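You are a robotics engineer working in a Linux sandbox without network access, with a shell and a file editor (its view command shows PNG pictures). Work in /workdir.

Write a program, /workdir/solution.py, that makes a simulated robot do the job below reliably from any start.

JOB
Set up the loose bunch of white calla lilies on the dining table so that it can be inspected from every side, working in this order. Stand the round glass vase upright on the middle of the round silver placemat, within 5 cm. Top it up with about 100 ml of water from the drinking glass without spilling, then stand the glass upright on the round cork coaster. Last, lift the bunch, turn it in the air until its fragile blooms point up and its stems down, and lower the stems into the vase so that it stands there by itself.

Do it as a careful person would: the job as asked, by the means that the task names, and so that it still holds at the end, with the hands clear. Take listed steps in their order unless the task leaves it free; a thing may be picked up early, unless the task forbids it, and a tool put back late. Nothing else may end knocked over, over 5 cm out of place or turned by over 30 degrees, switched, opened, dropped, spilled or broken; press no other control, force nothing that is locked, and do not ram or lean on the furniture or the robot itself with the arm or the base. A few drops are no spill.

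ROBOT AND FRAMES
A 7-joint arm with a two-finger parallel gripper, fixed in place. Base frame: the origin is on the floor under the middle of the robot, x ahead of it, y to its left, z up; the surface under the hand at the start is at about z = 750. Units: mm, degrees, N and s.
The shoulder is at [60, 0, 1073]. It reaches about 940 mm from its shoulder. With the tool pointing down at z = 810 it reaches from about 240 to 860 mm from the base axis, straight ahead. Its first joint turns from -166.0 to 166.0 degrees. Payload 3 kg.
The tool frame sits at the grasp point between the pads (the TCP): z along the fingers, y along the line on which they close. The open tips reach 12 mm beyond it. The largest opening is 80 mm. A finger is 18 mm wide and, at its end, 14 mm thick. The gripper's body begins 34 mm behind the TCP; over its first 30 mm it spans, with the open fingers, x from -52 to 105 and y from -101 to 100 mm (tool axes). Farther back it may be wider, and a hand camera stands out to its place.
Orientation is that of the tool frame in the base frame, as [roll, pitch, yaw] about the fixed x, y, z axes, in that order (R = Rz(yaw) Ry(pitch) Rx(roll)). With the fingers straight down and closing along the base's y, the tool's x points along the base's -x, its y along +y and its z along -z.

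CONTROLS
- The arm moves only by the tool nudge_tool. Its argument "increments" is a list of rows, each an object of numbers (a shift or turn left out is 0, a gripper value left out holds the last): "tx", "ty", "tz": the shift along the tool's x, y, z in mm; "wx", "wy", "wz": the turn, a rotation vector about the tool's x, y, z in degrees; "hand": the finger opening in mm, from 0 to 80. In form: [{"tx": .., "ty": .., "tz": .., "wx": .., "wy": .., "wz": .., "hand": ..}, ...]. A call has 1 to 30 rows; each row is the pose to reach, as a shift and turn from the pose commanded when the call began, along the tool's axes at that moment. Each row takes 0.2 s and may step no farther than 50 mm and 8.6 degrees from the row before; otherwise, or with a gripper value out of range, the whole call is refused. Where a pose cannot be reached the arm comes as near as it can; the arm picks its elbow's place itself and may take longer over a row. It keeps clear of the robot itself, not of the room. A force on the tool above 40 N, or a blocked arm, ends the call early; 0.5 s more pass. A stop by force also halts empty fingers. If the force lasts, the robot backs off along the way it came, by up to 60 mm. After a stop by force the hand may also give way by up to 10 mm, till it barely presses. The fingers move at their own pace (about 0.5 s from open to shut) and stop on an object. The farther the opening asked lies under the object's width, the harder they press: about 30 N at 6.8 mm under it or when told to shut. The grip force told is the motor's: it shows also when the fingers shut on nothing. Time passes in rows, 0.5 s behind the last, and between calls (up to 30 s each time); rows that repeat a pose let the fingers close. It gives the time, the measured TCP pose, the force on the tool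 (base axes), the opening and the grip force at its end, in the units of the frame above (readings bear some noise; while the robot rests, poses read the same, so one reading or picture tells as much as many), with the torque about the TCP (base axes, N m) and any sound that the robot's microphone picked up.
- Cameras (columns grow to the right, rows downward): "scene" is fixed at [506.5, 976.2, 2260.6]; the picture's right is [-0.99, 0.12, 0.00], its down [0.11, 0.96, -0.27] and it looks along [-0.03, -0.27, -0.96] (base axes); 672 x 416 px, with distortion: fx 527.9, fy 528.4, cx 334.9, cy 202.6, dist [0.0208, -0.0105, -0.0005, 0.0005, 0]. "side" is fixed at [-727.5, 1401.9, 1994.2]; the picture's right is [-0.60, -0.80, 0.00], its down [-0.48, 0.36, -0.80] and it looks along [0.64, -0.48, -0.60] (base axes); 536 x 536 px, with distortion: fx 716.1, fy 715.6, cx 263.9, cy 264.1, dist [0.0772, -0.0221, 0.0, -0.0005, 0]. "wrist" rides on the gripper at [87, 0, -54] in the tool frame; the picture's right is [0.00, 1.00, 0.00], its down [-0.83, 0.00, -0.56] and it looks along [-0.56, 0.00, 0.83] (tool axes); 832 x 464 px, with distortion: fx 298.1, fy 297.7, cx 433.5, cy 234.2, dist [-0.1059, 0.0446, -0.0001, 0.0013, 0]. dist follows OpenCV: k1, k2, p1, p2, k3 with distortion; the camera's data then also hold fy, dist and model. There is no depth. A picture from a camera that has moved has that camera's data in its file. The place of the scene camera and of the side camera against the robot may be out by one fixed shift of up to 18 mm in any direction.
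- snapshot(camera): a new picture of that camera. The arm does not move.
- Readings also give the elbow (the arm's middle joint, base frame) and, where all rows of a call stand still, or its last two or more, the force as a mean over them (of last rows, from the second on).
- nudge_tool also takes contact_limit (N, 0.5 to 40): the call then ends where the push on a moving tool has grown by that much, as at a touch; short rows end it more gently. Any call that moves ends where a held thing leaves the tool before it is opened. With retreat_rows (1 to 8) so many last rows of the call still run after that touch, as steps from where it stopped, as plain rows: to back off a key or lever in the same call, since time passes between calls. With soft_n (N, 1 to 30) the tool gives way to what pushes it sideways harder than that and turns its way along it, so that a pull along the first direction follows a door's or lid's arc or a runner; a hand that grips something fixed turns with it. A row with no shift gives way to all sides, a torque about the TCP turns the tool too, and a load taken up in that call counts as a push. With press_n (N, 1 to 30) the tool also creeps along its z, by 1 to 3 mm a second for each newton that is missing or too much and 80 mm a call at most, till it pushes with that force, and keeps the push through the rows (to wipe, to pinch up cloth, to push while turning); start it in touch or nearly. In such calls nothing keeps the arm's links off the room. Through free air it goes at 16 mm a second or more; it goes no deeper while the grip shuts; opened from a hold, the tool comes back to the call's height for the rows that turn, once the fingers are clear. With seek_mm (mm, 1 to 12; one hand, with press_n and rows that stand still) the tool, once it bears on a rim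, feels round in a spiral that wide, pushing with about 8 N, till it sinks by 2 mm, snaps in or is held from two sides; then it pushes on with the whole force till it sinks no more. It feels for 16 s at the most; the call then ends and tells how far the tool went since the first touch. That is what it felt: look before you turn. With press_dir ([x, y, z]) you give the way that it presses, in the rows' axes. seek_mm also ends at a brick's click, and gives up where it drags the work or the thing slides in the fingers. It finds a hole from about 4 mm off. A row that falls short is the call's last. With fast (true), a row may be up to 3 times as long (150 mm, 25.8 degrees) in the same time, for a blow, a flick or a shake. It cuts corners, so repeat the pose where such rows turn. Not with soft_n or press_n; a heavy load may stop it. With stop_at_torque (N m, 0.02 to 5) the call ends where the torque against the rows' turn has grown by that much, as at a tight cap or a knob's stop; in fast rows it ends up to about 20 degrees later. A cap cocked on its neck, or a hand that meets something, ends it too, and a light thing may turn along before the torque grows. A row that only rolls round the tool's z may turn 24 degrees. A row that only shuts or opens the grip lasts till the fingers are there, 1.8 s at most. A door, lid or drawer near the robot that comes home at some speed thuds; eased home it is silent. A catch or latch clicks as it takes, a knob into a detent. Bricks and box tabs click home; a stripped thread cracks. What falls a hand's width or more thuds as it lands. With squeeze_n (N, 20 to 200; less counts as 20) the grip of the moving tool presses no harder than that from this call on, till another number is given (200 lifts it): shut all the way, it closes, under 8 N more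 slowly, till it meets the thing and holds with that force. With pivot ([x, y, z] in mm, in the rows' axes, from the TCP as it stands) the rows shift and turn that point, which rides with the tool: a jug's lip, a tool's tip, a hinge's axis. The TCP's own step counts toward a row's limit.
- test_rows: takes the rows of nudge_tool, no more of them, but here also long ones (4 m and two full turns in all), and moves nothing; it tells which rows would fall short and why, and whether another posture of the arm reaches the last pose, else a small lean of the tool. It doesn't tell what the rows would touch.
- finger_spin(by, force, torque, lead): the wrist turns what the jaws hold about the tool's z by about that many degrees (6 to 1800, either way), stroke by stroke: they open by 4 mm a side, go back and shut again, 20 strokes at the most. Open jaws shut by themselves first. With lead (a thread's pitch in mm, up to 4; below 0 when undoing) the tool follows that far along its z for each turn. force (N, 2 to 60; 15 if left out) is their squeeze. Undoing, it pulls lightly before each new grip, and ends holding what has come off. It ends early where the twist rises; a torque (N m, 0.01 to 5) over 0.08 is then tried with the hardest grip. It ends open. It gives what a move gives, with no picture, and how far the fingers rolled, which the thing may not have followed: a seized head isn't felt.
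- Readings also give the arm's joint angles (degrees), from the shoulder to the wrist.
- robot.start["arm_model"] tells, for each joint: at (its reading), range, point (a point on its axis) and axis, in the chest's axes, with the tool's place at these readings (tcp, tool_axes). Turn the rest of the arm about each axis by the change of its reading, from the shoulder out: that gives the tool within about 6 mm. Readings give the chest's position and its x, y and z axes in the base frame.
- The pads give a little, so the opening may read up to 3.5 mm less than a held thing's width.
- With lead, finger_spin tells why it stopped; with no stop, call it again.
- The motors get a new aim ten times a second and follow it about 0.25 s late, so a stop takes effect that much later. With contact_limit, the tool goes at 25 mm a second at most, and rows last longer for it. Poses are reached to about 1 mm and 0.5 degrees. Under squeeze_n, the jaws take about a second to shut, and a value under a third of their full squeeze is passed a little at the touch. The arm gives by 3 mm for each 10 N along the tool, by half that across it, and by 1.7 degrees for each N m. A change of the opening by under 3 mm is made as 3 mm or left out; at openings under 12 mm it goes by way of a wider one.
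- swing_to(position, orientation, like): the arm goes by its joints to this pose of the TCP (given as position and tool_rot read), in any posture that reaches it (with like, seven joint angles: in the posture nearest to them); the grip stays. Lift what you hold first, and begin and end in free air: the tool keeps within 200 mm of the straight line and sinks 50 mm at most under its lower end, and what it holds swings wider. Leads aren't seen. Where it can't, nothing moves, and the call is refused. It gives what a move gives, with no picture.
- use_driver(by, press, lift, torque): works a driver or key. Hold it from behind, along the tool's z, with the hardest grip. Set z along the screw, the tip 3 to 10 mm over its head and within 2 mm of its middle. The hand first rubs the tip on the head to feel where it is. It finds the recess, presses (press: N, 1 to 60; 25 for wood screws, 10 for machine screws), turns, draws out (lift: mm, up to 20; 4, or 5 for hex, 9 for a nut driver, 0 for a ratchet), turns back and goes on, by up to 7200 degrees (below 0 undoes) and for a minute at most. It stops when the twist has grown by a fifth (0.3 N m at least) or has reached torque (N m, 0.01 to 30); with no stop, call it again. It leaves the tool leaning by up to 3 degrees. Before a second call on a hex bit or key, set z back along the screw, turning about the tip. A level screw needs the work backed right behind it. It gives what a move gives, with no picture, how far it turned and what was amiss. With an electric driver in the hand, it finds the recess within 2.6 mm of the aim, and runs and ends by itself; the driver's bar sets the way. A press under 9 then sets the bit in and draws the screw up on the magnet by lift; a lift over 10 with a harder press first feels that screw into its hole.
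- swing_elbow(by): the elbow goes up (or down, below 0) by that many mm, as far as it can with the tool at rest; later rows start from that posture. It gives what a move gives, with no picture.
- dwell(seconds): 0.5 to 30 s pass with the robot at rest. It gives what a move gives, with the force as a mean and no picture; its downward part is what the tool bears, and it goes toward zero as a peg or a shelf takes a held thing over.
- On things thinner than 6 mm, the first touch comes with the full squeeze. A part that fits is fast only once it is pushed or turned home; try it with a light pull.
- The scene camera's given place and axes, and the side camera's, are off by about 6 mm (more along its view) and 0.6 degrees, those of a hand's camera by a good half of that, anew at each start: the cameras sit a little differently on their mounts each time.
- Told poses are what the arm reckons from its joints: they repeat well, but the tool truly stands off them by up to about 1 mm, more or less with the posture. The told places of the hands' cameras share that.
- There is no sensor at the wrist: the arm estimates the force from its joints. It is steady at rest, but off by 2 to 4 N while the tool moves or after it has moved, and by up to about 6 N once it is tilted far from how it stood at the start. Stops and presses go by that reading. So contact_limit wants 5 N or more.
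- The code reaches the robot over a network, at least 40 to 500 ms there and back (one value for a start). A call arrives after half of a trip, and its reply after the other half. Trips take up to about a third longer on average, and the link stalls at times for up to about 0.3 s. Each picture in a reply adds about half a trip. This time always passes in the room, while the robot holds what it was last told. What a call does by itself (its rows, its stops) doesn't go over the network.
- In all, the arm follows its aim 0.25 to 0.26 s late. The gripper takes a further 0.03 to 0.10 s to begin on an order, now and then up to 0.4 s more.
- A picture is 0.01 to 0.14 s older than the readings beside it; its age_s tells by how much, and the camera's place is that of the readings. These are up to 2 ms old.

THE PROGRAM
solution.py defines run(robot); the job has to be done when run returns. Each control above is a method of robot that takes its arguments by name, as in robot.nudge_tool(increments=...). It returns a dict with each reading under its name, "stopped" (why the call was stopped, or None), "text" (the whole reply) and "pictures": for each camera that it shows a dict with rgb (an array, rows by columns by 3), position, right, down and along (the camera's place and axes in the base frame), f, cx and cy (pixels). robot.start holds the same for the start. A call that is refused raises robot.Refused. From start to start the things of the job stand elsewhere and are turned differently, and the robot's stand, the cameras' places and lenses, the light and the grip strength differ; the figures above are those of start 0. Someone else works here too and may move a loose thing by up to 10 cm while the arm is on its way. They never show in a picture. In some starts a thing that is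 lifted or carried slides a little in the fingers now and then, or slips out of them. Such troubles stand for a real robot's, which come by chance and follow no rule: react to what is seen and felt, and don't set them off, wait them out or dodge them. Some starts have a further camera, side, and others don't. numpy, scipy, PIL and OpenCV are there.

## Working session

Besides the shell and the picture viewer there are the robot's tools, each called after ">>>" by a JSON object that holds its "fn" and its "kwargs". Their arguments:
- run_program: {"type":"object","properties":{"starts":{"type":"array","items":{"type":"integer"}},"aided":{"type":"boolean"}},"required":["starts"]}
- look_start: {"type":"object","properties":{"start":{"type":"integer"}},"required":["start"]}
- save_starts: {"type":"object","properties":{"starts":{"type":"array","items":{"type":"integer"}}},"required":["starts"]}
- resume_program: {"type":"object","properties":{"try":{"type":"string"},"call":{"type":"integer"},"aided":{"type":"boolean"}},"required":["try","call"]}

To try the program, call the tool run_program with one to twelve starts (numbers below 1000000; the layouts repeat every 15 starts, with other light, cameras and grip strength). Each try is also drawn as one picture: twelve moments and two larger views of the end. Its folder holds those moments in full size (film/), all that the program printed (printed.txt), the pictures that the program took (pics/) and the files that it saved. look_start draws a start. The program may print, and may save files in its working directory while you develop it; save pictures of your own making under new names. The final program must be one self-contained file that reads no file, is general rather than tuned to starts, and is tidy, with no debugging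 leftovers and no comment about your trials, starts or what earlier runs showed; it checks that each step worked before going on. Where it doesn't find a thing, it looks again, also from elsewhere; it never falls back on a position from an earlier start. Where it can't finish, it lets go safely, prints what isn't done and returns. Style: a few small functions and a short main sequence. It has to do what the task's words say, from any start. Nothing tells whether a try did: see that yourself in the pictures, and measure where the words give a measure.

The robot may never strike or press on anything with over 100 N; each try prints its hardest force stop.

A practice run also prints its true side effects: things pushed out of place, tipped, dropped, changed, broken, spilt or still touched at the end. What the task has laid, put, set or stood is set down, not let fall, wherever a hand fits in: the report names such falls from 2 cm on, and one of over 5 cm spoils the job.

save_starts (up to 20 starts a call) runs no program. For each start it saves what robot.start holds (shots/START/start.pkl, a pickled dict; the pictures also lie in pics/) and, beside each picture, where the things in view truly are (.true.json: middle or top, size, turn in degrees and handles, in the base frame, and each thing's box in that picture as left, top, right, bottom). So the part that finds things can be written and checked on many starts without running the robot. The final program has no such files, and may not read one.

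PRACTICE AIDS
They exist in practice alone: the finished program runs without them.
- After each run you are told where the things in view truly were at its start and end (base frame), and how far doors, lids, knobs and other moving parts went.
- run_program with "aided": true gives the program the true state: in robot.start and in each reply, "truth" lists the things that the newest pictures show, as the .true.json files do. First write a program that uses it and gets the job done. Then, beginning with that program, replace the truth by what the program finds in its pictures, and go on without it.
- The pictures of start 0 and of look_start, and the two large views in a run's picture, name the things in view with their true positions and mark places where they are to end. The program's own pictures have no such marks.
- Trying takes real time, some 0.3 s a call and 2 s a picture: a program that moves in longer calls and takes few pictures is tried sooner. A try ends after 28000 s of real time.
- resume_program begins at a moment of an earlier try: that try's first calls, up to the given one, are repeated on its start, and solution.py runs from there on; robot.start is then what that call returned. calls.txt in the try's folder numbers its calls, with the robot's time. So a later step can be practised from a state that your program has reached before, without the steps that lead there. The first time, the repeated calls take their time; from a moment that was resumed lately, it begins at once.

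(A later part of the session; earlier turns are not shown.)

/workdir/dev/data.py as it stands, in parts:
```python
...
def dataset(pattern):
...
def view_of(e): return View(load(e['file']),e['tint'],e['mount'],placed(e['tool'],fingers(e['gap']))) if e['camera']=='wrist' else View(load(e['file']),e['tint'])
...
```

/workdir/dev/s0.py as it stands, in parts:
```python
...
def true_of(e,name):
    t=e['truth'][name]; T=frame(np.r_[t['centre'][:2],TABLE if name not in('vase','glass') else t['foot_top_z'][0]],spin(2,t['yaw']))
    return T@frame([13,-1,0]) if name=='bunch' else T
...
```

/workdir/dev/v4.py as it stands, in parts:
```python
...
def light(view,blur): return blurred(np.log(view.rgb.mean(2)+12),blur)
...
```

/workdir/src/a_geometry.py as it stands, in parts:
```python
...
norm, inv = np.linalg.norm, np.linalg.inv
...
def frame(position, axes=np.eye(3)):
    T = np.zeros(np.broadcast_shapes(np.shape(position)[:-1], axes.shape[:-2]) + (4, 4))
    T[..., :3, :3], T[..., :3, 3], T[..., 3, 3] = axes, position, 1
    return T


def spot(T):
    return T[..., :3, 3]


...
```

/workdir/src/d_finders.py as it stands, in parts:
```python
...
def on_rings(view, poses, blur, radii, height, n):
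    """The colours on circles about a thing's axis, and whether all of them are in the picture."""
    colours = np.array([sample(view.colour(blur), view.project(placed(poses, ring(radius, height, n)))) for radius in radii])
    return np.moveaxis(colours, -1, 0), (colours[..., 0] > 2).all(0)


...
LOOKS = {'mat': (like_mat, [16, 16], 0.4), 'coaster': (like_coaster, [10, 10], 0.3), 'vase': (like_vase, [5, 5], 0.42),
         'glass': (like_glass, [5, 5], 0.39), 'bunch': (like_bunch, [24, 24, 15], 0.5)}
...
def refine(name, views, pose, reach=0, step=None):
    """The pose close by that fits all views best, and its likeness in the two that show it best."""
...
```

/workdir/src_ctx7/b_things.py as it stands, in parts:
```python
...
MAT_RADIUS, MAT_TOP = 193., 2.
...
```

```bash
cd /workdir && cat src/f_room.py src/g_look.py src/h_hold.py
```

```text
# ---------------------------------------------------------------- free space

def together(*clearances):
    """A little under the least of several clearances, so that each of them counts."""
    return sum(np.maximum(c, 0.) ** -2 for c in clearances) ** -0.5


class Room:
    """Where the things are, and how much room a movement has among them."""

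    def __init__(self, ahead, things=(), clutter=()):
        self.ahead, self.things, self.clutter = unit(ahead * [1, 1, 0]), dict(things), list(clutter)
        self.views = {}

    def __getitem__(self, name):
        return self.things[name]

    def but(self, **things):
        """The room with things at other poses, or with None gone."""
        return Room(self.ahead, {**self.things, **things}, self.clutter)

    def standing(self, name, pose):
        """The pose at the height of what the thing stands on there."""
        under = {'mat': (MAT_RADIUS, MAT_TOP), 'coaster': (COASTER_RADIUS, COASTER_TOP)} if name in OUTLINES else {}
        tops = [top for other, (radius, top) in under.items() if other in self.things and apart(pose, self[other]) < radius]
        return raised(pose, TABLE + max(tops, default=0) - pose[2, 3])

    def free(self, points, radii=0., spare=()):
        """The room round balls at these points, as far as it is known."""
        distances = [to_post(points, MAST, 30, 2000), 360 + (points - SHOULDER) @ self.ahead]
        distances += [to_thing(name, pose, points) for name, pose in self.things.items()
                      if name in OUTLINES and name not in spare and pose is not None]
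        if 'bunch' not in self.things:
            distances.append(points[..., 2] - TABLE - 310)
        return np.min(distances, 0) - radii

    def to_clutter(self, points, radii=0.):
        """The least room between balls at these points and the clutter, whose shape is a guess."""
        return (np.min([points[..., 2], *(distance(points) for distance in self.clutter)], 0) - radii).min(-1)

    def for_arm(self, q):
        """In each posture, the arm's room to things, to the table, to itself and to its joints' ends."""
        balls = arm_balls(q)
        return np.array([self.free(balls, RADII).min(-1), (balls[..., 2] - TABLE - RADII).min(-1),
                         (to_post(balls[..., 9:, :], SHOULDER, 105, 80) - RADII[9:]).min(-1),
                         4 * np.minimum(q - LOWEST, HIGHEST - q).min(-1)])

    def for_hand(self, poses, shape, spare=()):
        points = placed(poses, shape)
        return np.minimum(self.free(points, spare=spare), to_post(points, SHOULDER, 105, 80)).min(-1)

    def in_the_air(self, q):
        poses, shape = tool_pose(q), np.vstack([HAND, *fingers(80)])
        guessed = np.minimum(self.to_clutter(arm_balls(q), RADII), self.to_clutter(placed(poses, shape)))
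        over_table = placed(poses, shape)[..., 2].min(-1) - TABLE
        return np.min([*self.for_arm(q), self.for_hand(poses, shape), over_table, np.maximum(guessed, 20)], 0)

    def rate(self, starts, way, spare=(), load=None):
        """For each starting posture, the clearance along a way of the tool (zero if barred), and the posture at its end.

        The hand may come near the things in spare; load is the name of what it holds and its grip on that.
        Clutter bars no way, but one that comes close to it counts for less.
        """
        path, shape = path_along(way), np.vstack([HAND, *fingers(50)])
        if load:
            name, grip = load
            shape, spare = np.vstack([shape, placed(inv(grip), OUTLINES[name])]), (*spare, name)
        clearances = [self.for_hand(path, shape, spare).min()]
        if clearances[0] < 2.5 or not len(starts):
            return np.zeros(len(starts)), starts
        q, miss = track(starts, path)
        clearances += list((self.but(**{name: None}) if load else self).for_arm(q).min(-1))
        if load:
            balls = placed(grip @ inv(path), arm_balls(q))
            clearances.append((to_thing(name, np.eye(4), balls) - RADII).min((1, 2)))
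        guessed = np.minimum(self.to_clutter(arm_balls(q), RADII).min(-1), self.to_clutter(placed(path, shape)).min())
        worth = (miss < 3) * (0.12 + 0.88 / (1 + np.exp(-guessed / 15)))
        return worth * together(*(c * (c >= 2.5) for c in clearances)), q[:, -1]


def route(room, start, goal):
    """Postures by which the arm gets to the goal through free air, the higher the less room there is; or None."""
    def high(q, share):
        return q + share * np.array([0, -10 - q[1], 0, 90 - q[3], 0, 0, 0])

    needed = min(35, room.in_the_air(np.array([start, goal])).min() - 4)
    shares = (0.3, 0.6, 1)
    for detour in [[], *([high((start + goal) / 2, s)] for s in shares), *([high(start, s), high(goal, s)] for s in shares)]:
        stops = [start, *detour, goal]
        if room.in_the_air(np.vstack([between(a, b, 25) for a, b in zip(stops, stops[1:])])).min() > needed:
            return stops[1:]


def travel(arm, room, options):
    """Takes the arm to the best of the options (clearance, posture, plan) that it can get to; gives the plan."""
    def merit(option):
        return np.log(min(option[0], 40)) - np.abs(option[1] - arm.joints).max() / 900

    for _, q, plan in sorted((option for option in options if option[0] > 0), key=merit, reverse=True)[:30]:
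        stops = route(room, arm.joints, q)
        if stops:
            arm.swing(*stops)
            return plan
    raise Trouble('there is no clear way')


def ways_in(room, name, way_out, most=6):
    """The best postures for a grip on a thing: their clearances, the postures at the grip and those above."""
    starts = postures(way_out[0], 3)
    clearances, above = room.rate(starts, way_out, spare=[name])
    chosen = []
    for k in np.argsort(-clearances):
        if clearances[k] > 0 and len(chosen) < most and all(np.abs(starts[k] - starts[j]).max() > 20 for j in chosen):
            chosen.append(k)
    return clearances[chosen], starts[chosen], above[chosen]


def best_carry(room, starts, start, goal, load):
    """A low way for the load between two poses, wide or a little higher if the straight one has little room.

    Gives for each starting posture the clearance and the posture at the end, then the load's poses.
    """
    halfway = frame((spot(start) + spot(goal)) / 2, turn(turn_of(goal[:3, :3] @ start[:3, :3].T) / 2) @ start[:3, :3])
    aside = np.cross(UP, unit(spot(goal) - spot(start)))
    ways = [[start, goal]] + [[start, frame(aside * by) @ halfway, goal] for by in (-70, 70, -140, 140, -210, 210)]
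    best = None
    for way in map(np.array, ways + [[start, raised(start, 28), raised(goal, 28), goal]]):
        clearances, ends = room.rate(starts, way @ load[1], load=load)
        if best is None or clearances.max() > 1.25 * best[0].max():
            best = clearances, ends, way
        if best[0].max() > 10:
            break
    return best


def best_of(options, ample):
    """Of options (clearance for each posture, plan), tried until one is ample: the best clearances and the best plan."""
    clearances, best = -1, None
    for option, plan in options:
        best = plan if option.max() > np.max(clearances) else best
        clearances = np.maximum(clearances, option)
        if clearances.max() > ample:
            break
    return clearances, best


def facing(pose, az):
    return frame(spot(pose), spin(2, az))


def outward(pose):
    """The pose turned away from the shoulder."""
    return facing(pose, bearing(spot(pose) - SHOULDER))


# ---------------------------------------------------------------- looking

WORTH_SEEING = {'mat': ring(120, 0, 3), 'coaster': ring(0, 0, 2), 'vase': ring(0, 100, 2), 'glass': ring(0, 80, 2),
                'bunch': np.vstack([ring(0, 30, 2), ring(130, 240, 4)])}


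def look_down_on(arm, room, targets, earlier=()):
    """Takes a wrist picture of these points from above, from another place than the earlier views."""
    rng = np.random.default_rng(len(earlier) + int(arm.state['time']))
    around = np.r_[bearing(targets.mean(0) - SHOULDER), 0, 0, 100, 0, 90, -40]
    q = np.vstack([arm.joints + rng.normal(size=(30000, 7)) * [25, 25, 10, 25, 25, 30, 50],
                   around + rng.normal(size=(60000, 7)) * [20, 35, 10, 35, 20, 35, 90]])
    q = q[((q > LOWEST + 10) & (q < HIGHEST - 10)).all(1)]
    eyes = tool_pose(q) @ EYE
    seen = (targets - spot(eyes)[:, None]) @ eyes[:, :3, :3]
    x, y = np.moveaxis(seen[..., :2] / np.maximum(seen[..., 2:], 1), -1, 0)
    unseen = np.maximum(np.abs(x) - 0.9, 0) + np.maximum(np.abs(y + 0.22) - 0.3, 0)
    rays = spot(eyes)[:, None] - targets
    cost = (norm(rays, axis=-1) + 0.5 * norm(rays[..., :2], axis=-1) + 1000 * unseen).mean(1)
    cost += 0.7 * np.abs(q - arm.joints).max(1) + 4 * np.maximum(TABLE + 370 - spot(eyes)[:, 2], 0)
    for view in earlier:
        cost += 3 * np.maximum(170 - apart(eyes, view.pose), 0)
    best = np.argsort(cost)[:500]
    best = best[room.in_the_air(q[best]) > 40]
    if 'bunch' in room.things:
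        sights = targets + between(0 * rays[best], rays[best], 12)
        cost[best] += 400 * (to_thing('bunch', room['bunch'], sights).min(0) < 40).mean(1)
    for k in best[np.argsort(cost[best])]:
        stops = route(room, arm.joints, q[k])
        if stops:
            arm.swing(*stops)
            return arm.look()
    raise Trouble('there is no place to look from')


def guess(arm, room, name):
    """Where to look for a thing: where the scene camera shows it, or else among the other things."""
    if name != 'glass':
        pose, likeness = locate(name, [arm.look('scene')], frame([*SHOULDER[:2], TABLE]), 1000)
        if likeness > 0.35:
            return pose
    others = [spot(pose) for other, pose in room.things.items() if other not in (name, 'bunch')]
    return frame([*np.mean(others or [spot(arm.pose)], 0)[:2], TABLE])


def survey(arm, room, *names):
    """Looks from above, from ever new places, until two views agree on where each of the things stands."""
    views, missing, rng = [], list(names), np.random.default_rng(0)
    expected = {name: room[name] if name in room.things else guess(arm, room, name) for name in names}
    for attempt in range(9):
        if attempt == 3:
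            expected = {name: guess(arm, room, name) for name in missing}
        stray = heading(rng.uniform(0, 360)) * 60 * max(attempt - 4, 0)
        targets = np.vstack([placed(expected[name], WORTH_SEEING[name]) for name in missing]) + stray
        views.append(look_down_on(arm, room, targets, views))
        for name in list(missing) if attempt else ():
            avoid = [room[other] for other in ('vase', 'mat') if other in room.things and name == 'glass']
            reach = 140 if name in room.things and attempt < 3 else 600
            pose, likeness = locate(name, views[-3:], room.standing(name, expected[name]), reach, avoid)
            if likeness > LOOKS[name][2]:
                room.things[name], _ = refine(name, views[-3:], room.standing(name, pose))
                room.views[name] = views[-3:]
                missing.remove(name)
        if not missing:
            return
    raise Trouble(f'the {missing[0]} is not to be seen standing anywhere')


def look_again(arm, room, name):
    """Makes sure that a thing is still there, if it is in view, and refines its place."""
    view = arm.look()
    if np.mean(sample(view.flattened(view.colour(1))[..., 0].copy(), view.flat(placed(room[name], OUTLINES[name]))) > 0) > 0.25:
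        pose, likeness = refine(name, [view], room[name], 20)
        if likeness < 0.75 * LOOKS[name][2] or apart(pose, room[name]) > 20 or pose[:3, 0] @ room[name][:3, 0] < 0.985:
            raise Trouble(f'the {name} is no longer where it was')
        room.views[name] = room.views[name][-2:] + [view]
        room.things[name], _ = refine(name, room.views[name], pose)


def first_survey(arm, room):
    """Finds all things of the job, and the clutter round them."""
    scenes = [(arm.look('scene'), arm.joints)]
    survey(arm, room, 'mat', 'coaster', 'vase', 'glass')
    room.ahead = unit((spot(room['vase']) - SHOULDER) * [1, 1, 0])
    survey(arm, room, 'bunch')
    scenes.append((arm.look('scene'), arm.joints))
    room.clutter = [Clutter(view, q, room.things) for view, q in scenes]


# ---------------------------------------------------------------- holding a thing

# For each thing: the opening to come and go with, the one asked for the grip, the range that shows a hold, how far it
# may slide, the degrees by which the fingers have room to rise when it has swung round in them, and how that is seen.
HOLDS = {'vase': (45, 80, (66, 76), 1, 0, None), 'glass': (80, 0, (61, 73), 18, 9, grip_on_glass),
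         'bunch': (26, 0, (7, 22), 4.5, 4, grip_on_bunch)}


class Hold:
    """The hand at a thing. Its way is a list of tool poses in the thing's frame, from the grip outward."""

    def __init__(self, arm, room, name, way):
        self.arm, self.room, self.name, self.way = arm, room, name, way
        self.open, self.shut, self.gaps, self.slack, self.play, self.find_grip = HOLDS[name]
        self.grip, self.trail, self.way_out, self.view = way[0], [], [], None

    @property
    def pose(self):
        return self.arm.pose @ inv(self.grip)

    def take(self):
        arm, room, name, way = self.arm, self.room, self.name, self.way
        arm.grip(self.open)
        for k in range(len(way) - 1, 0, -1):
            arm.move(room[name] @ way[k], step=20 if k > 2 else 8)
            self.way_out = room[name] @ way[k:]
            look_again(arm, room, name)
        arm.move(room[name] @ way[1])
        arm.move(room[name] @ way[0], step=4, contact_limit=12)
        arm.grip(self.shut)
        self.trail = [room[name]]
        self.check()

    def check(self):
        """Feels that the thing is still held, and looks whether it sits in the fingers as it did at first."""
        if not self.gaps[0] < self.arm.gap < self.gaps[1]:
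            self.trail, self.way_out = [], self.pose @ self.way[1:]
            raise Trouble(f'the {self.name} is not in the fingers')
        if self.find_grip:
            self.view = self.arm.look()
            self.grip = self.find_grip(self.view, self.arm.pose, self.grip)

    def tool_for(self, pose):
        """The tool's pose that has the thing there, as upright as the hand has room for.

        A leaning bunch is centred at the rim when over the vase, at its foot when near the table, and else at the fingers.
        """
        swing = turn_of(self.way[0][:3, :3] @ self.grip[:3, :3].T)
        rises = self.grip[2, 2] > self.way[0][2, 2]
        lean = swing * max(0, 1 - (self.play if rises else 25) / (norm(swing) + 1e-9))
        vase, angle, centred = self.room['vase'], np.radians(norm(lean)), 0
        if self.name == 'bunch':
            height = pose[2, 3] - vase[2, 3]
            centred = max(VASE_TOP - height if apart(pose, vase) < VASE_RIM else min(height - 20, self.grip[2, 3]), 0)
        return pose @ frame(UP * (centred + 35 * np.sin(angle)), turn(lean)) @ frame(-UP * centred / np.cos(angle)) @ self.grip

    def bring(self, pose):
        goal = self.tool_for(pose)
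        going_down = {'contact_limit': 15} if goal[2, 3] < self.arm.pose[2, 3] - 12 else {}
        self.arm.move(goal, step=8, **going_down)
        self.check()

    def carry(self, *goals, leg_length=50):
        """Takes the thing through these poses in short legs, as long as it sits well in the fingers."""
        for goal in goals:
            for pose in leg(self.trail[-1], goal, leg_length):
                self.trail.append(pose)
                self.bring(pose)
                if norm(spot(self.grip) - spot(self.way[0])) > self.slack or lean_of(self.tool_for(pose) @ inv(self.grip)) > 14:
                    raise Trouble(f'the {self.name} has slipped in the fingers')

    def go_back(self):
        """Takes the thing back the way it came, to above where it stood."""
        while len(self.trail) > 2:
            self.trail.pop()
            self.bring(self.trail[-1])

    def put_down(self, goal):
        """Lowers the thing until it stands."""
        for pose in leg(raised(goal, self.pose[2, 3] - goal[2, 3]), goal, 36)[:-1]:
            self.trail.append(pose)
            self.bring(pose)
        self.trail.append(goal)
        above = self.tool_for(goal)
        down = raised(above, goal[2, 3] - (above @ inv(self.grip))[2, 3] - 2)
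        self.arm.follow(path_along([self.arm.pose, above, down], 2)[1:], contact_limit=12)
        if self.arm.pose[2, 3] > above[2, 3] + 4:
            self.arm.follow(leg(self.arm.pose, down, 1.5), contact_limit=12)
        if self.arm.pose[2, 3] > above[2, 3] + 18:
            raise Trouble(f'something is in the way of the {self.name}')
        if apart(goal, self.room['vase']) > VASE_RIM and lean_of(self.pose) > 5:
            goal = self.stand_up()
        self.room.things[self.name], self.trail, self.way_out = goal, [], goal @ self.way[1:]

    def stand_up(self):
        """Presses the foot of a leaning thing on the table and draws its top over it; gives the pose that it stands in."""
        for _ in range(12):
            tool, pose = self.arm.pose, self.pose
            if lean_of(pose) < 4:
                break
            axis = unit(np.cross(pose[:3, 2], UP))
            edge = spot(pose) + 25 * np.cross(pose[:3, 2], axis)
            arc = edge + turn(between(0 * axis, min(lean_of(pose), 12) * axis, 16)) @ (spot(tool) - edge)
            self.arm.follow(frame(arc, tool[:3, :3]), press_n=8, press_dir=(-tool[2, :3]).tolist())
            self.check()
        return self.room.standing(self.name, facing(self.pose, bearing(self.pose[:3, 0])))

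    def let_go(self):
        """Opens the fingers and withdraws. What they still hold is first put back, or else down right where it is."""
        with suppress(Trouble):
            self.go_back()
        with suppress(Trouble):
            if self.trail:
                self.put_down(self.room.standing(self.name, facing(self.pose, bearing(self.pose[:3, 0]))))
        self.arm.grip(self.open)
        self.arm.move(*self.way_out, step=10)


@contextmanager
def holding(arm, room, name, options):
    """Takes a thing by the best of the options (clearance, posture, (pose, way)), and lets go of it whatever happens."""
    room.things[name], way = travel(arm, room, options)
    hold = Hold(arm, room, name, way)
    try:
        hold.take()
        yield hold
    finally:
        hold.let_go()
```

```bash
cd /workdir && cat src/i_steps.py src/j_run.py src/z_log.py; cat build.sh; cat dev/sub.py
```

```text
# ---------------------------------------------------------------- the vase

VASE_CARRY = 18


def vase_goal(room):
    """Near the middle of the mat: a little away from the clutter, and from the bunch or else from the limit of the reach."""
    places = frame(spot(room['mat']) + ring(33, MAT_TOP))
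    merit = -apart(places, frame(SHOULDER)) if apart(room['mat'], frame(SHOULDER)) > 790 else apart(places, room['bunch'])
    return outward(places[np.argmax(1.7 * merit + room.to_clutter(spot(places)[:, None] + 150 * UP))])


def carry_to_mat(room, starts, vase, grip):
    return best_carry(room, starts, raised(vase, VASE_CARRY), raised(vase_goal(room), VASE_CARRY - MAT_TOP), ('vase', grip))


def plan_vase(room):
    """Ways to take the vase from inside, with the fingers as steep as the reach allows, and to carry it to the mat."""
    vase, options = outward(room['vase']), []
    for dip, rolls in ((90, range(0, 360, 30)), (84, (0, 180)), (77, (0, 180)), (68, (0, 180))):
        for roll in rolls:
            way = frame([[0, 0, 0], [0, 0, 35], [-15, 0, 90], [-50, 0, 170]]) @ frame(UP * (VASE_TOP - 4), tool_axes(0, dip, roll))
            coming, at_grip, above = ways_in(room, 'vase', vase @ way, most=12)
            if len(coming):
                going, there, _ = carry_to_mat(room, at_grip, vase, way[0])
                leaving, _ = room.rate(there, vase_goal(room) @ way, spare=['vase'])
                options += [(c, q, (vase, way)) for c, q in zip(together(coming, going, leaving), above)]
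        if any(option[0] > 8 for option in options):
            break
    return options


def stand_vase_on_mat(arm, room, water):
    with holding(arm, room, 'vase', plan_vase(room)) as hold:
        hold.carry(*carry_to_mat(room, arm.joints[None], room['vase'], hold.grip)[2])
        hold.put_down(vase_goal(room))


# ---------------------------------------------------------------- the glass

GLASS_WAY = frame([[-5, 0, 56], [-60, 0, 67], [-80, 0, 131], [-80, 0, 276]], tool_axes(0, 12))
GLASS_LOAD, GLASS_CARRY = ('glass', GLASS_WAY[0]), 28
LIP = np.array([GLASS_RADIUS, 0, GLASS_TOP])


class Water:
    """The ml that were in the glass at first, and those that have gone into the vase."""
    at_first, poured = None, 0.

    @property
    def enough(self):
        return self.poured > 0.87 * POUR_ML


def pouring(vase, tilt, swerve=0):
    """The glass's pose at a tilt toward the vase's x axis.

    From 24 degrees on its lip is over the mouth, and it goes round the vase by swerve degrees.
    """
    lip = [-18 - 3.5 * max(24 - tilt, 0), 0, VASE_TOP + 13 + 36 / np.tan(np.radians(max(tilt, 24)))]
    return facing(vase, bearing(vase[:3, 0]) + swerve * np.clip((tilt - 24) / 55, 0, 1)) @ frame(lip, spin(1, tilt)) @ frame(-LIP)


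def pours(room, starts, glass):
    """Ways to bring the glass low to the side of the vase and to pour away from the hand."""
    for az in bearing(glass[:3, 0]) + np.array(sorted(range(-120, 121, 15), key=abs)):
        vase = facing(room['vase'], az)
        beside = raised(pouring(vase, 0), vase[2, 3] + GLASS_CARRY - pouring(vase, 0)[2, 3])
        going, there, carry = best_carry(room, starts, raised(glass, GLASS_CARRY), beside, GLASS_LOAD)
        for swerve in (0, -40, 40) if going.any() else (0,):
            tilts = [beside] + [pouring(vase, tilt, swerve) for tilt in (0, 24, 45, 65, 85)]
            tilting, _ = room.rate(there, tilts @ GLASS_WAY[0], spare=['vase'], load=GLASS_LOAD)
            yield together(going, tilting), ([*carry, pouring(vase, 0)], az, swerve)
            if tilting.max() > 12:
                break


def set_downs(room, starts, glass):
    """Ways to bring the glass to the coaster and to withdraw from it there."""
    for az in bearing(glass[:3, 0]) + np.array(sorted(range(-135, 136, 15), key=abs)):
        goal = raised(facing(room['coaster'], az), COASTER_TOP)
        going, there, carry = best_carry(room, starts, raised(glass, GLASS_CARRY), raised(goal, GLASS_CARRY - 4), GLASS_LOAD)
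        leaving, _ = room.but(glass=goal).rate(there, goal @ GLASS_WAY, spare=['glass'])
        yield together(going, leaving), (carry, goal)


def plan_glass(room, water):
    """Ways to take the glass from the side from which the rest can be done."""
    grips = [(glass, *ways_in(room, 'glass', glass @ GLASS_WAY)) for glass in facing(room['glass'], np.arange(0, 360, 15))]
    options = []
    for glass, coming, at_grip, above in sorted(grips, key=lambda grip: -max(grip[1], default=0))[:8]:
        if len(coming):
            errands = [set_downs] if water.enough else [pours, set_downs]
            clearances = together(coming, *(best_of(errand(room, at_grip, glass), 12)[0] for errand in errands))
            options += [(c, q, (glass, GLASS_WAY)) for c, q in zip(clearances, above)]
    return options


def measure_water(hold):
    """The ml in the glass, looked at from several heights above where it stood."""
    levels = []
    for height in (GLASS_CARRY, GLASS_CARRY - 8, GLASS_CARRY + 10, GLASS_CARRY):
        hold.bring(raised(hold.trail[0], height))
        level = water_level(hold.view, hold.pose)
        agreeing = [other for other in levels if level is not None and abs(other - level) < 3]
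        if agreeing:
            return water_up_to(np.mean(agreeing + [level]))
        levels += [] if level is None else [level]


def pour(hold, vase, swerve, now_ml, keep_ml):
    """Tilts the glass over the vase, in stages with a look between them, until keep_ml are left; then rights it."""
    def tilt_through(tilts, pause=0):
        path = path_along([hold.arm.pose] + [pouring(vase, tilt, swerve) @ hold.grip for tilt in tilts], 7)
        stopped = hold.arm.follow([*path[1:], *[path[-1]] * pause])
        hold.check()
        if stopped:
            raise Trouble(stopped)

    first, last = tilt_that_keeps(now_ml) - 8, tilt_that_keeps(keep_ml)
    try:
        tilt_through(np.linspace(0, 24, 16))
        tilt_through(np.linspace(24, first, 20))
        tilt_through(np.linspace(first, last - 5, 22))
        tilt_through(np.linspace(last - 5, last, 7), pause=12)
        tilt_through([last], pause=8)
    finally:
        if hold.trail:
            tilt_through(np.linspace(lean_of(hold.pose), 0, 8))


def top_up_vase(hold, water):
    arm, room = hold.arm, hold.room
    hold.carry(raised(room['glass'], GLASS_CARRY))
    for _ in range(3):
        now_ml = measure_water(hold)
        if now_ml is not None:
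            water.at_first = water.at_first or now_ml
            water.poured = water.at_first - now_ml
        if water.enough:
            return
        clearance, (carry, az, swerve) = best_of(pours(room, arm.joints[None], room['glass']), 12)
        if now_ml is None or clearance == 0:
            raise Trouble('the water is not to be seen' if now_ml is None else 'there is no room to pour')
        hold.carry(*carry[1:])
        look_again(arm, room, 'vase')
        pour(hold, facing(room['vase'], az), swerve, now_ml, water.at_first - POUR_ML)
        water.poured = POUR_ML
        hold.go_back()


def pour_and_put_glass_away(arm, room, water):
    arm.grip(80)
    with holding(arm, room, 'glass', plan_glass(room, water)) as hold:
        if not water.enough:
            top_up_vase(hold, water)
        clearance, (carry, goal) = best_of(set_downs(room, arm.joints[None], room['glass']), 12)
        if clearance == 0:
            raise Trouble('there is no room to put the glass down')
        hold.carry(*carry)
        hold.put_down(goal)


# ---------------------------------------------------------------- the bunch

OVER_THE_RIM = VASE_TOP + 28
# The bunch can be held, above the height of the vase's rim, by the bare part of either of two outer stems.
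# For each grip, in the bunch's axes: the room between hand and blooms; the hand's side, dip and roll; the TCP;
# and the way out from under the blooms, as shifts and turns.
UNDER_THE_BLOOMS = [[28, 12, -5, -2, -4, -7], [74, 16, -8, -2, -10, -13], [135, 5, -2, 1, -17, -17], [210, 4, 48, 0, -17, -25]]
STEM_GRIPS = [
    (12, [18, -14, 21], [47, 39.5, 122], UNDER_THE_BLOOMS),
    (6, [15, -14, 23], [47, 39.5, 122], UNDER_THE_BLOOMS),
    (3, [12, -14, 25], [47, 39.5, 122], UNDER_THE_BLOOMS),
    (12, [75, -14, 20], [-14.5, 52, 122], [[0, 25, 1, 3, 1, 6], [-9, 52, 6, 3, 2, 22], [-38, 87, 7, 9, 2, 38], [-55, 156, 30, 13, 3, 45]]),
    (12, [88, -3, -165], [-15.5, 52, 123], [[-3, 38, 4, 4, -2, 4], [-18, 68, 4, 14, -6, 12], [-30, 92, 4, 20, -14, 21], [-33, 156, 20, 30, -16, 28]]),
    (5, [26, -3, -163], [47, 40.5, 123], [[25, 10, -3, 3, -12, -5], [57, 23, -3, 5, -19, -3], [100, 28, -2, 9, -26, 2], [165, 47, 25, 8, -24, 3]]),
    (4, [44, -6, -179], [46, 42, 122], [[25, 27, 2, 6, -5, 4], [50, 49, 3, 13, -13, 2], [85, 50, 5, 14, -19, 3], [152, 52, 39, 16, -20, 3]]),
    (4, [127, -6, 171], [-17.5, 49, 123], [[-25, 38, 10, 4, -1, -2], [-40, 70, 11, 7, -2, -2], [-40, 94, 14, 13, -7, -2], [-57, 154, 46, 14, -11, -4]])]


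def stem_way(angles, tcp, steps):
    axes = tool_axes(angles[0] + 180, *angles[1:])
    way = [frame(np.add(tcp, step[:3]), turn(step[3:]) @ axes) for step in [[0] * 6] + steps]
    return np.array(way + [raised(way[-1], 200)])


def seatings(room, starts, way):
    """Ways to bring the bunch into the vase, the better the less it is turned, and to withdraw from it there."""
    bunch = room['bunch']
    for yaw in range(-180, 180, 5):
        goal = raised(facing(room['vase'], bearing(bunch[:3, 0]) + yaw), VASE_FLOOR)
        carry = [bunch, raised(bunch, OVER_THE_RIM), raised(goal, OVER_THE_RIM - VASE_FLOOR), goal]
        going, there = room.rate(starts, carry @ way[0], spare=['vase'], load=('bunch', way[0]))
        leaving = room.but(bunch=goal).rate(there, goal @ way, spare=['bunch'])[0] if going.any() else going
        yield together(going, leaving) * (1 - abs(yaw) / 400), carry


def plan_bunch(room):
    """Ways to take the bunch by a stem from which it can be seated."""
    options = []
    for at_blooms, *grip in STEM_GRIPS:
        way = stem_way(*grip)
        coming, at_grip, above = ways_in(room, 'bunch', room['bunch'] @ way)
        if len(coming):
            clearances = 2 * together(at_blooms, coming, best_of(seatings(room, at_grip, way), 20)[0])
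            options += [(c, q, (room['bunch'], way)) for c, q in zip(clearances, above)]
        if any(option[0] > 7 for option in options):
            break
    return options


def set_bunch_in_vase(arm, room, water):
    with holding(arm, room, 'bunch', plan_bunch(room)) as hold:
        clearance, (bunch, lifted, over_vase, goal) = best_of(seatings(room, arm.joints[None], hold.way), 20)
        if clearance == 0:
            raise Trouble('there is no room to seat the bunch')
        hold.carry(raised(bunch, 20), lifted, over_vase, leg_length=110)
        hold.put_down(goal)


# ---------------------------------------------------------------- the job

def bunch_in_vase(room):
    return apart(room['bunch'], room['vase']) < 55


def take_stock(arm, room):
    """Finds out where everything stands now. The blooms hide the vase once the bunch is in it."""
    if not room.clutter:
        first_survey(arm, room)
    elif bunch_in_vase(room) and stands_in_vase(arm, room):
        survey(arm, room, 'mat', 'coaster', 'glass')
    else:
        survey(arm, room, 'mat', 'coaster', 'vase', 'glass')
        survey(arm, room, 'bunch')


def stands_in_vase(arm, room):
    """Whether the bunch is seen standing where it was seated, upright or leaning on the rim."""
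    views = []
    for _ in range(2):
        views.append(look_down_on(arm, room, placed(room['bunch'], WORTH_SEEING['bunch']), views))
    rough, _ = best_fit(lambda changes: sum(like_bunch(view, moved(room['bunch'], changes), 0) for view in views),
                        [0] * 5, [0, 0, 20, 28, 28], [10, 10, 20, 7, 7], 0)
    room.things['bunch'], likeness = refine('bunch', views, moved(room['bunch'], rough[None])[0], step=[20, 20, 16, 16, 16])
    return likeness > 0.4 and bunch_in_vase(room)


def still_to_do(room, water):
    """The parts of the job that are not done, in order, each with the step that does it."""
    known = len(room.things) == len(LOOKS)
    parts = [('stand the vase on the mat', stand_vase_on_mat, known and apart(room['vase'], room['mat']) < 45),
             ('top up the vase', pour_and_put_glass_away, water.enough),
             ('stand the glass on the coaster', pour_and_put_glass_away, known and apart(room['glass'], room['coaster']) < 14),
             ('stand the bunch in the vase', set_bunch_in_vase, known and bunch_in_vase(room))]
    return {part: step for part, step, done in parts if not done}


def run(robot):
    warnings.simplefilter('ignore')
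    arm, water = Arm(robot), Water()
    room = Room(spot(arm.pose) - SHOULDER)
    arm.look()
    for _ in range(12):
        try:
            take_stock(arm, room)
            steps = list(still_to_do(room, water).values())
            if not steps:
                print(f'Done; {water.poured:.0f} ml went into the vase.')
                return
            steps[0](arm, room, water)
        except Trouble as trouble:
            print(f'Trying again: {trouble}.')
    print('Not done:', ', '.join(still_to_do(room, water)) or 'the last check')


import pickle, time, traceback
NAMES = {'mat': 'round placemat', 'coaster': 'cork coaster', 'vase': 'glass vase', 'glass': 'drinking glass', 'bunch': 'calla lily bunch'}
LOG, TRUTH, TAG, TRACE, CALLS = [], {}, [''], [], [0]
np.set_printoptions(suppress=True)
def note_truth(truth):
    for t in truth or ():
        for k, n in NAMES.items():
            if t['name'] == n and 'centre' in t: TRUTH[k] = t
def true_pose(name):
    t = TRUTH[name]; T = frame(np.r_[t['centre'][:2], TABLE], spin(2, t['yaw']))
    return T @ frame([13, -1, 0]) if name == 'bunch' else T
def tr(*a): TRACE.append(' '.join(map(str, a)))
class Spy:
    def __init__(self, robot):
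        self.r, self.start, self.Refused, self.last = robot, robot.start, robot.Refused, robot.start
        note_truth(robot.start.get('truth'))
    def __getattr__(self, name):
        def call(**kw):
            CALLS[0] += 1; reply = getattr(self.r, name)(**kw); old = dict(TRUTH); note_truth(reply.get('truth'))
            if name == 'snapshot':
                LOG.append(dict(camera=kw['camera'], tag=TAG[0], truth=dict(TRUTH), q=self.last['joint angles'], p=self.last['position'], rot=self.last['tool_rot'], gap=self.last['finger_gap'], time=self.last['time']))
            else:
                self.last = reply
                if reply['stopped']:
                    tr('STOP', TAG[0], reply['time'], reply['stopped'][:90], np.round(reply['position']), reply['force'])
                    if 'as much as was asked' not in reply['stopped']: print(TRACE[-1])
                if name == 'swing_to' and np.abs(np.subtract(reply['joint angles'], kw['like'])).max() > 6: tr('swing off', np.subtract(reply['joint angles'], kw['like']).round())
            for k in old:
                d = np.subtract(TRUTH[k]['centre'], old[k]['centre'])
                if k != TAG[0] and norm(d) > 3:
                    tr('MOVED', k, d, 'in', TAG[0], 't', self.last['time'], 'tcp', np.round(self.last['position']), 'from', old[k]['centre'], 'yaw', old[k]['yaw'], TRUTH[k]['yaw'], 'pic', len(LOG)); print(TRACE[-1])
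            return reply
        return call
def _err(room, n):
    if n not in TRUTH: return '%s %s' % (n[:2], spot(room[n]).round())
    d = spot(room[n]) - spot(true_pose(n))
    return '%s %.0f,%.0f' % (n[:2], d[0], d[1]) + (' %.0f°' % turn_of(room[n][:3, :3] @ true_pose(n)[:3, :3].T)[2] if n == 'bunch' else '')
def _wrap(name, after, owner=None):
    f = getattr(owner, name) if owner else globals()[name]
    def g(*a, **k):
        t = time.process_time(); r = f(*a, **k); after(r, time.process_time() - t, *a); return r
    setattr(owner, name, g) if owner else globals().__setitem__(name, g)
_wrap('survey', lambda r, t, arm, room, *names: tr('survey t', arm.state['time'], 'pic', len(LOG), *[_err(room, n) for n in names], 'cpu %.0f' % t))
_wrap('locate', lambda r, t, name, views, *a: tr('   locate', name, len(views), spot(r[0]).round(), '%.2f' % r[1]))
_wrap('refine', lambda r, t, name, views, *a: len(views) == 1 and tr('   refine', name, spot(r[0]).round(), '%.2f' % r[1]))
_wrap('look_again', lambda r, t, arm, room, n: tr('  again pic', len(LOG), _err(room, n)))
_wrap('measure_water', lambda r, t, hold: (tr('water', r), WATER.append(r and round(r))))
_wrap('water_level', lambda r, t, *a: tr('   level', r, 'pic', len(LOG)))
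_wrap('stands_in_vase', lambda r, t, arm, room: tr('in vase', r, spot(room['bunch']).round(), 'lean %.0f' % np.degrees(np.arccos(room['bunch'][2, 2]))))
_wrap('best_of', lambda r, t, *a: len(r[0]) == 1 and tr('  best_of %.1f cpu %.0f' % (r[0][0], t)))
_wrap('travel', lambda r, t, arm, room, options: tr('travel t', arm.state['time'], 'best %.1f' % max(o[0] for o in options), 'az %.0f' % bearing(r[0][:3, 0]), 'grip', spot(r[1][0]).round(), arm.joints.round()))
_wrap('put_down', lambda r, t, h, goal: tr(h.name, 'put_down t', h.arm.state['time'], 'az %.0f' % bearing(goal[:3, 0]), 'off', (spot(h.arm.pose) - spot(goal @ h.grip)).round(1), h.arm.state['force']), Hold)
WATER, SLIP = [], {}
def _fingers(r, t, h):
    pose, g, name = h.pose, h.grip, h.name; T = TRUTH.get(name); sw = turn_of((inv(g) @ h.way[0])[:3, :3])
    SLIP[name] = '%.0fmm %.0f°' % (norm(spot(g) - spot(h.way[0])), norm(sw))
    tr('   held', name, 't %.0f' % h.arm.state['time'], 'call', CALLS[0], 'pic', len(LOG), spot(g).round(1), 'swing', sw.round(1), 'tilt %.1f' % np.degrees(np.arccos(min(pose[2, 2], 1))), 'low %.0f' % (pose[2, 3] - TABLE), 'N', h.arm.state['grip_force'],
       *(['| true', T['tilt'], T['foot_top_z'][0] - 750, 'err', (placed(pose, np.array([[0, 0, 55] if name != 'bunch' else [-13, 1, 153]]))[0] - T['centre']).round()] if T and name != 'vase' else []))
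_wrap('check', _fingers, Hold)
_holding = holding
def holding(arm, room, name, options):
    TAG[0] = name; return _holding(arm, room, name, options)
_run = run
def run(robot):
    try:
        _run(Spy(robot)); print('water', WATER, 'slip', SLIP, 'pics', len(LOG))
    finally:
        pickle.dump(LOG, open('log.pkl', 'wb')); open('trace.txt', 'w').write('\n'.join(TRACE) + '\n')
cd /workdir; cat src/[a-y]_*.py "$@" > solution.py
def sub(p,*pairs):
    p='/workdir/src/'+p; s=open(p).read()
    for a,b in pairs:
        if isinstance(a,tuple):
            i=s.index(a[0]); j=s.index(a[1],i) if a[1] else len(s); s=s[:i]+b+s[j:]
        else:
            assert s.count(a)==1,(p,s.count(a),a); s=s.replace(a,b)
    open(p,'w').write(s)
```

```bash
cd /workdir && cat dev/data.py; ls runs runs_old | head -120; ls dev; du -sh runs runs_old; df -h . | tail -1
```

```text
exec(open('/workdir/dev/s0.py').read())
import sys,time
NAMES = {'mat': 'round placemat', 'coaster': 'cork coaster', 'vase': 'glass vase', 'glass': 'drinking glass', 'bunch': 'calla lily bunch'}
def dataset(pattern):
    out=[]
    for f in sorted(sum([glob.glob('/workdir/runs/'+p) for p in pattern.split()],[])):
        c='/tmp/cache2_'+os.path.basename(f)+'.pkl'
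        if not os.path.exists(c):
            L=pickle.load(open(f+'/log.pkl','rb')); F=sorted(g for g in glob.glob(f+'/pics/*.png') if not os.path.basename(g).startswith('000'))
            if len(L)!=len(F): print('skip',f); continue
            m=np.median([mount_error(load(g)) for g,e in [(g,e) for g,e in zip(F,L) if e['camera']=='wrist' and e['gap']>79][:5]],0); tint={}
            for g,e in zip(F,L):
                if e['camera'] not in tint: tint[e['camera']]=tint_of(load(g))
                e.update(file=g,mount=m,tint=tint[e['camera']],run=os.path.basename(f),tool=frame(e['p'],Rotation.from_euler('xyz',e['rot'],degrees=True).as_matrix()))
            pickle.dump(L,open(c,'wb'))
        out+=pickle.load(open(c,'rb'))
    return out
def view_of(e): return View(load(e['file']),e['tint'],e['mount'],placed(e['tool'],fingers(e['gap']))) if e['camera']=='wrist' else View(load(e['file']),e['tint'])
def shot(i):
    S=pickle.load(open(f'/workdir/shots/{i}/start.pkl','rb')); T={}
    for c in ('scene','side','wrist'):
        f=f'/workdir/shots/{i}/pics/000_{c}.true.json'
        for t in json.load(open(f))['things'] if os.path.exists(f) else ():
            if 'centre' in t: T[t['name']]=t
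    P={k:frame(np.r_[T[n]['centre'][:2],TABLE],spin(2,T[n]['yaw'])) for k,n in NAMES.items()}; P['bunch']=P['bunch']@frame([13,-1,0])
    return S,P
def err(A,B):
    d=spot(A)-spot(B); return '%.0f,%.0f'%(d[0],d[1])
runs:
002_start0
003_start12
003_start14
004_start12
004_start5
005_start8
006_start12
007_start5
008_start12
009_start8
010_start7
011_start7
012_start5
013_start5
014_start1
015_start1
016_start1
017_start5
018_start1
019_start1
020_start1
021_start0
021_start12
021_start14
021_start5
022_start0
023_start0
024_start0
025_start0
026_start0
027_start0
028_start0
029_start1
029_start10
029_start12
029_start13
029_start14
029_start2
030_start12
031_start0
032_start16
032_start20
032_start27
032_start29
034_start11
034_start3
034_start4
034_start6
034_start9
035_start11
035_start15
035_start17
035_start18
035_start19
035_start21
035_start3
035_start9
036_start18
036_start22
036_start23
036_start25
036_start27
036_start42
037_start22
038_start22
043_start22
043_start27
043_start29
043_start31
043_start32
043_start35
043_start43
043_start44
044_start22

runs_old:
039_start22
040_start22
041_start22
042_start22
D2.npy
D3.npy
arm.py
b1.py
b2.py
b3.py
b4.py
b5.py
b6.py
b7.py
b8.py
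b9.py
base.py
body.py
build.sh
bunch.npz
bunch.py
bunch2.npz
cal.py
cam.py
cams.pkl
common.py
crop.py
crops.png
data.py
e1.py
e10.py
e11.py
e12.py
e13.py
e14.py
e15.py
e2.py
e3.py
e4.py
e5.py
e6.py
e7.py
e8.py
e9.py
f1.py
f2.py
f3.py
f4.py
fake.py
fl.pkl
flowers2.npy
g1.py
g2.py
g3.py
g4.py
g5.py
g6.py
g7.py
g8.py
glass.py
gr.pkl
h1.py
ih.py
k1.py
k10.py
k11.py
k12.py
k13.py
k14.py
k2.py
k3.py
k4.py
k5.py
k6.py
k7.py
k8.py
k9.py
kin.py
l1.py
list.py
m.png
m1.py
m10.py
m11.py
m2.png
m2.py
m3.py
m4.py
m5.py
m6.py
m7.py
m8.py
m9.py
m_scene.png
m_side.png
m_wrist.png
model.pkl
mont.py
n1.py
n2.py
n3.py
n4.py
n5.py
n6.py
o1.py
o2.py
o3.py
ov.png
ov.py
p1.py
p2.py
p3.py
p4.py
pics.py
plan.py
q1.py
q2.py
r1.py
r2.py
ring.py
s0.py
s1.py
s2.py
s3.py
s4.py
s5.py
s6.py
setfl.py
slips.py
sub.py
t.py
v1.py
v2.py
v3.py
v4.py
v5.py
w1.py
w2.py
w3.py
x1.py
x2.py
xp.py
2.6G	runs
42M	runs_old
/dev/vda        252G  4.5G   77G   6% /
```

```bash
cd /workdir && cat dev/s0.py; cat runs/043_start31/trace.txt | head -40; grep -h "survey" runs/043_*/trace.txt | grep " ma " | head -60
```

```text
import glob
for f in sorted(glob.glob('/workdir/src/[a-y]_*.py')): exec(open(f).read())
warnings.simplefilter('ignore')
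D=np.load('/workdir/dev/D3.npy').astype('f'); org=np.array([-300,-250,-60.])
def sdf(P): return ndimage.map_coordinates(D,((P-org)/2).reshape(-1,3).T,order=1,mode='nearest').reshape(P.shape[:-1])
def tile(ims,cols):
    h=max(i.shape[0] for i in ims); w=max(i.shape[1] for i in ims)
    M=np.zeros((((len(ims)+cols-1)//cols)*h,cols*w,3),np.uint8)
    for k,i in enumerate(ims):
        r,c=divmod(k,cols); M[r*h:r*h+i.shape[0],c*w:c*w+i.shape[1]]=i if i.ndim==3 else i[...,None]
    return M
import json,pickle,os
def load(f):
    d=json.load(open(f[:-4]+'.json')); d['rgb']=cv2.imread(f)[...,::-1].copy(); return d
def run_views(folder):
    L=pickle.load(open(folder+'/log.pkl','rb')); F=sorted(f for f in glob.glob(folder+'/pics/*.png') if not os.path.basename(f).startswith('000'))
    assert len(L)==len(F),(len(L),len(F))
    P=[load(f) for f in F]; errs=[mount_error(p) for p,e in zip(P,L) if e['camera']=='wrist' and e['gap']>79][:5]; m=np.median(errs,0)
    for f,p,e in zip(F,P,L):
        e['file']=f; e['view']=View(p,m if e['camera']=='wrist' else (0,0,0)); e['tool']=frame(e['p'],Rotation.from_euler('xyz',e['rot'],degrees=True).as_matrix()); e['picture']=p
    return L
def true_of(e,name):
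    t=e['truth'][name]; T=frame(np.r_[t['centre'][:2],TABLE if name not in('vase','glass') else t['foot_top_z'][0]],spin(2,t['yaw']))
    return T@frame([13,-1,0]) if name=='bunch' else T
def draw(im,view,P,col,closed=False,s=1):
    uv=view.project(P)*s
    if (uv>-3000).all(): cv2.polylines(im,[np.int32(uv*8)],closed,col,1,cv2.LINE_AA,3)
   refine mat [570. 542. 750.] 0.86
   refine mat [570. 542. 750.] 0.86
   refine mat [276. 863. 750.] 0.16
   refine mat [376. -13. 750.] 0.23
   locate mat 1 [570. 542. 750.] 0.86
   refine coaster [ 98. 431. 750.] 0.91
   refine coaster [632.  21. 750.] 0.17
   refine coaster [491. 243. 750.] 0.14
   refine coaster [-114.  252.  750.] 0.13
   locate coaster 1 [ 98. 431. 750.] 0.91
   refine vase [263. 555. 750.] 0.78
   refine vase [761. 679. 750.] 0.11
   refine vase [-246.  834.  750.] 0.09
   refine vase [-101.   12.  750.] 0.07
   locate vase 1 [263. 555. 750.] 0.78
   locate mat 2 [564. 528. 750.] 0.89
   locate coaster 2 [ 93. 420. 750.] 0.97
   locate vase 2 [260. 547. 750.] 0.77
   locate glass 2 [263. 406. 750.] 0.40
survey t 6.5 pic 7 ma -2,-6 co -0,-4 va 0,-3 gl 1,-5 cpu 4
   refine bunch [351. 887. 750.] 0.63
   refine bunch [352. 940. 750.] 0.17
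   refine bunch [388. 855. 750.] 0.13
   refine bunch [368. 873. 750.] 0.18
   locate bunch 1 [351. 887. 750.] 0.63
   locate bunch 2 [349. 877. 750.] 0.77
survey t 17.7 pic 10 bu 1,-2 -0° cpu 4
   refine mat [570. 542. 750.] 0.86
   refine mat [570. 542. 750.] 0.86
   refine mat [570. 542. 750.] 0.86
   refine mat [570. 542. 750.] 0.86
   locate mat 1 [570. 542. 750.] 0.86
   refine mat [570. 542. 750.] 0.42
   refine mat [551. 498. 750.] 0.08
   refine mat [551. 498. 750.] 0.08
   refine mat [551. 498. 750.] 0.08
   locate mat 1 [570. 542. 750.] 0.42
travel t 24.4 best 21.9 az 70 grip [  0.   0. 105.] [-16.  30.  92. 123. -34.  63.  25.]
   refine vase [261. 550. 750.] 0.97
  again pic 12 va -1,-2
survey t 16.1 pic 8 ma -1,-1 co 0,1 va -2,1 gl -1,-0 cpu 6
survey t 92.9 pic 17 ma 0,0 co 0,1 va 1,1 gl -1,-1 cpu 1
survey t 359.4 pic 77 ma -0,-0 co 2,0 va 1,-0 gl -2,1 cpu 1
survey t 476.4 pic 94 ma -2,-4 co 2,0 va 1,-0 gl -1,1 cpu 1
survey t 537.0 pic 104 ma -2,1 co 1,0 va 1,-0 gl -2,1 cpu 1
survey t 608.5 pic 116 ma -4,-2 co 1,2 va 1,-1 gl -2,0 cpu 1
survey t 685.2 pic 129 ma -4,0 co 2,1 va 0,-0 gl -1,1 cpu 1
survey t 748.3 pic 141 ma 0,0 co 2,-0 va 1,0 gl -2,1 cpu 1
survey t 801.7 pic 150 ma -4,-0 co 1,-0 va 1,-0 gl -1,0 cpu 1
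survey t 870.6 pic 160 ma 0,-0 co 2,1 va 1,-0 gl -1,1 cpu 1
survey t 951.3 pic 173 ma -2,2 co 1,1 va 1,1 gl -1,1 cpu 1
survey t 1022.6 pic 186 ma -2,2 co 2,0 va 1,0 gl -0,0 cpu 1
survey t 7.5 pic 7 ma 2,4 co 0,4 va 1,3 gl 3,3 cpu 4
survey t 73.5 pic 16 ma -1,4 co -2,5 va -0,6 gl 0,4 cpu 1
survey t 256.6 pic 66 ma -0,5 co -3,4 va -0,3 gl -0,4 cpu 1
survey t 363.4 pic 89 ma 0,-2 co -3,2 gl -2,2 cpu 1
survey t 9.7 pic 7 ma 3,6 co 5,4 va 2,3 gl 1,3 cpu 5
survey t 70.0 pic 16 ma -6,2 co -8,-3 va -3,-1 gl -5,-2 cpu 1
survey t 226.1 pic 64 ma 2,5 co 4,3 va 2,2 gl 1,2 cpu 1
survey t 322.7 pic 86 ma 0,1 co 3,4 gl 1,1 cpu 1
survey t 6.5 pic 7 ma -2,-6 co -0,-4 va 0,-3 gl 1,-5 cpu 4
survey t 71.5 pic 16 ma -0,4 co 0,2 va -0,1 gl -0,0 cpu 1
survey t 236.0 pic 61 ma -3,-5 co 2,-4 va -1,-3 gl -1,-3 cpu 1
survey t 337.6 pic 83 ma -4,2 co 4,-0 gl -0,1 cpu 1
survey t 351.7 pic 87 ma -2,4 co 2,-0 gl -0,1 cpu 1
survey t 368.2 pic 91 ma -1,1 co 2,0 gl -0,1 cpu 1
survey t 8.7 pic 7 ma 0,2 co 2,2 va 2,0 gl 0,-1 cpu 4
survey t 79.0 pic 16 ma -2,1 co -1,-2 va 0,-0 gl -0,-2 cpu 1
survey t 253.7 pic 62 ma -1,0 co 0,-1 va 0,0 gl -0,0 cpu 1
survey t 366.7 pic 84 ma -6,0 co 1,1 gl -0,-2 cpu 1
survey t 14.8 pic 8 ma -4,-2 co -2,-4 va -2,-0 gl -0,-1 cpu 6
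survey t 88.7 pic 17 ma 2,0 co -0,-3 va -2,-1 gl -2,-0 cpu 1
survey t 303.1 pic 67 ma 1,8 co 2,7 va 2,3 gl -1,3 cpu 1
survey t 428.0 pic 90 ma -2,0 co -0,1 gl -2,-0 cpu 1
survey t 10.8 pic 7 ma 4,-2 co 4,0 va 2,0 gl 1,1 cpu 5
survey t 82.7 pic 17 ma -2,-0 co 1,-1 va 11,0 gl 1,-0 cpu 1
survey t 270.0 pic 75 ma 2,0 co 4,2 va 4,2 gl 1,1 cpu 1
survey t 372.8 pic 98 ma -2,-1 co 2,-1 gl 0,1 cpu 1
survey t 10.4 pic 7 ma -5,-0 co -3,0 va -2,0 gl -3,-1 cpu 5
survey t 78.2 pic 16 ma -4,-2 co -4,-1 va -1,2 gl -4,1 cpu 1
survey t 129.3 pic 25 ma -2,3 co -3,-1 va -2,1 gl -2,-1 cpu 1
survey t 275.3 pic 63 ma -4,2 co -2,0 va -1,2 gl -5,0 cpu 1
survey t 383.8 pic 85 ma -7,0 co -1,2 gl -4,2 cpu 1
```

```bash
cd /workdir && export OMP_NUM_THREADS=1 OPENBLAS_NUM_THREADS=1 && cat > dev/t1.py <<'EOF'
exec(open('/workdir/dev/data.py').read())
L=dataset('043_* 036_* 035_*')
runs=sorted({e['run'] for e in L})
def mk(inner,outer,blur):
    def like(view, poses, slack):
        (light, _, _), seen = on_rings(view, poses, blur, (110, inner - slack, outer + slack), MAT_TOP, 32)
        return (seen * np.clip((light[:2].min(0) - light[2]) / 0.8, -0.4, 1)).mean(1)
    return like
variants={'now':mk(186,198,2),'189/196':mk(189,196,2),'190/195':mk(190,195,1.5),'190/195b2':mk(190,195,2),'191/195':mk(191,195,1)}
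res={k:[] for k in variants}
for r in runs:
    E=[e for e in L if e['run']==r and e['camera']=='wrist' and e['tag']=='' and 'mat' in e['truth']]
    if len(E)<3: continue
    V=[view_of(e) for e in E[1:3]]; T=true_of(E[1],'mat')
    for k,like in variants.items():
        LOOKS['mat']=(like,[16,16],0.4)
        p,s=refine('mat',V,frame([4,-3,0])@T,16)
        res[k].append([*(spot(p)-spot(T))[:2],s])
for k,v in res.items():
    v=np.array(v); d=norm(v[:,:2],axis=1); print(k,len(d),np.percentile(d,[50,90,100]).round(1),np.percentile(v[:,2],[0,10,50]).round(2))
EOF
time python3 dev/t1.py
```

```text
now 22 [2.6 5.5 6.3] [0.6  0.75 0.88]
189/196 22 [2.5 5.  6. ] [0.45 0.51 0.74]
190/195 22 [2.5 4.5 7.2] [0.4  0.44 0.69]
190/195b2 22 [2.5 4.6 7.2] [0.33 0.38 0.58]
191/195 22 [2.8 4.5 7.4] [0.39 0.43 0.68]
real	0m12.692s
user	0m12.254s
sys	0m0.383s
```

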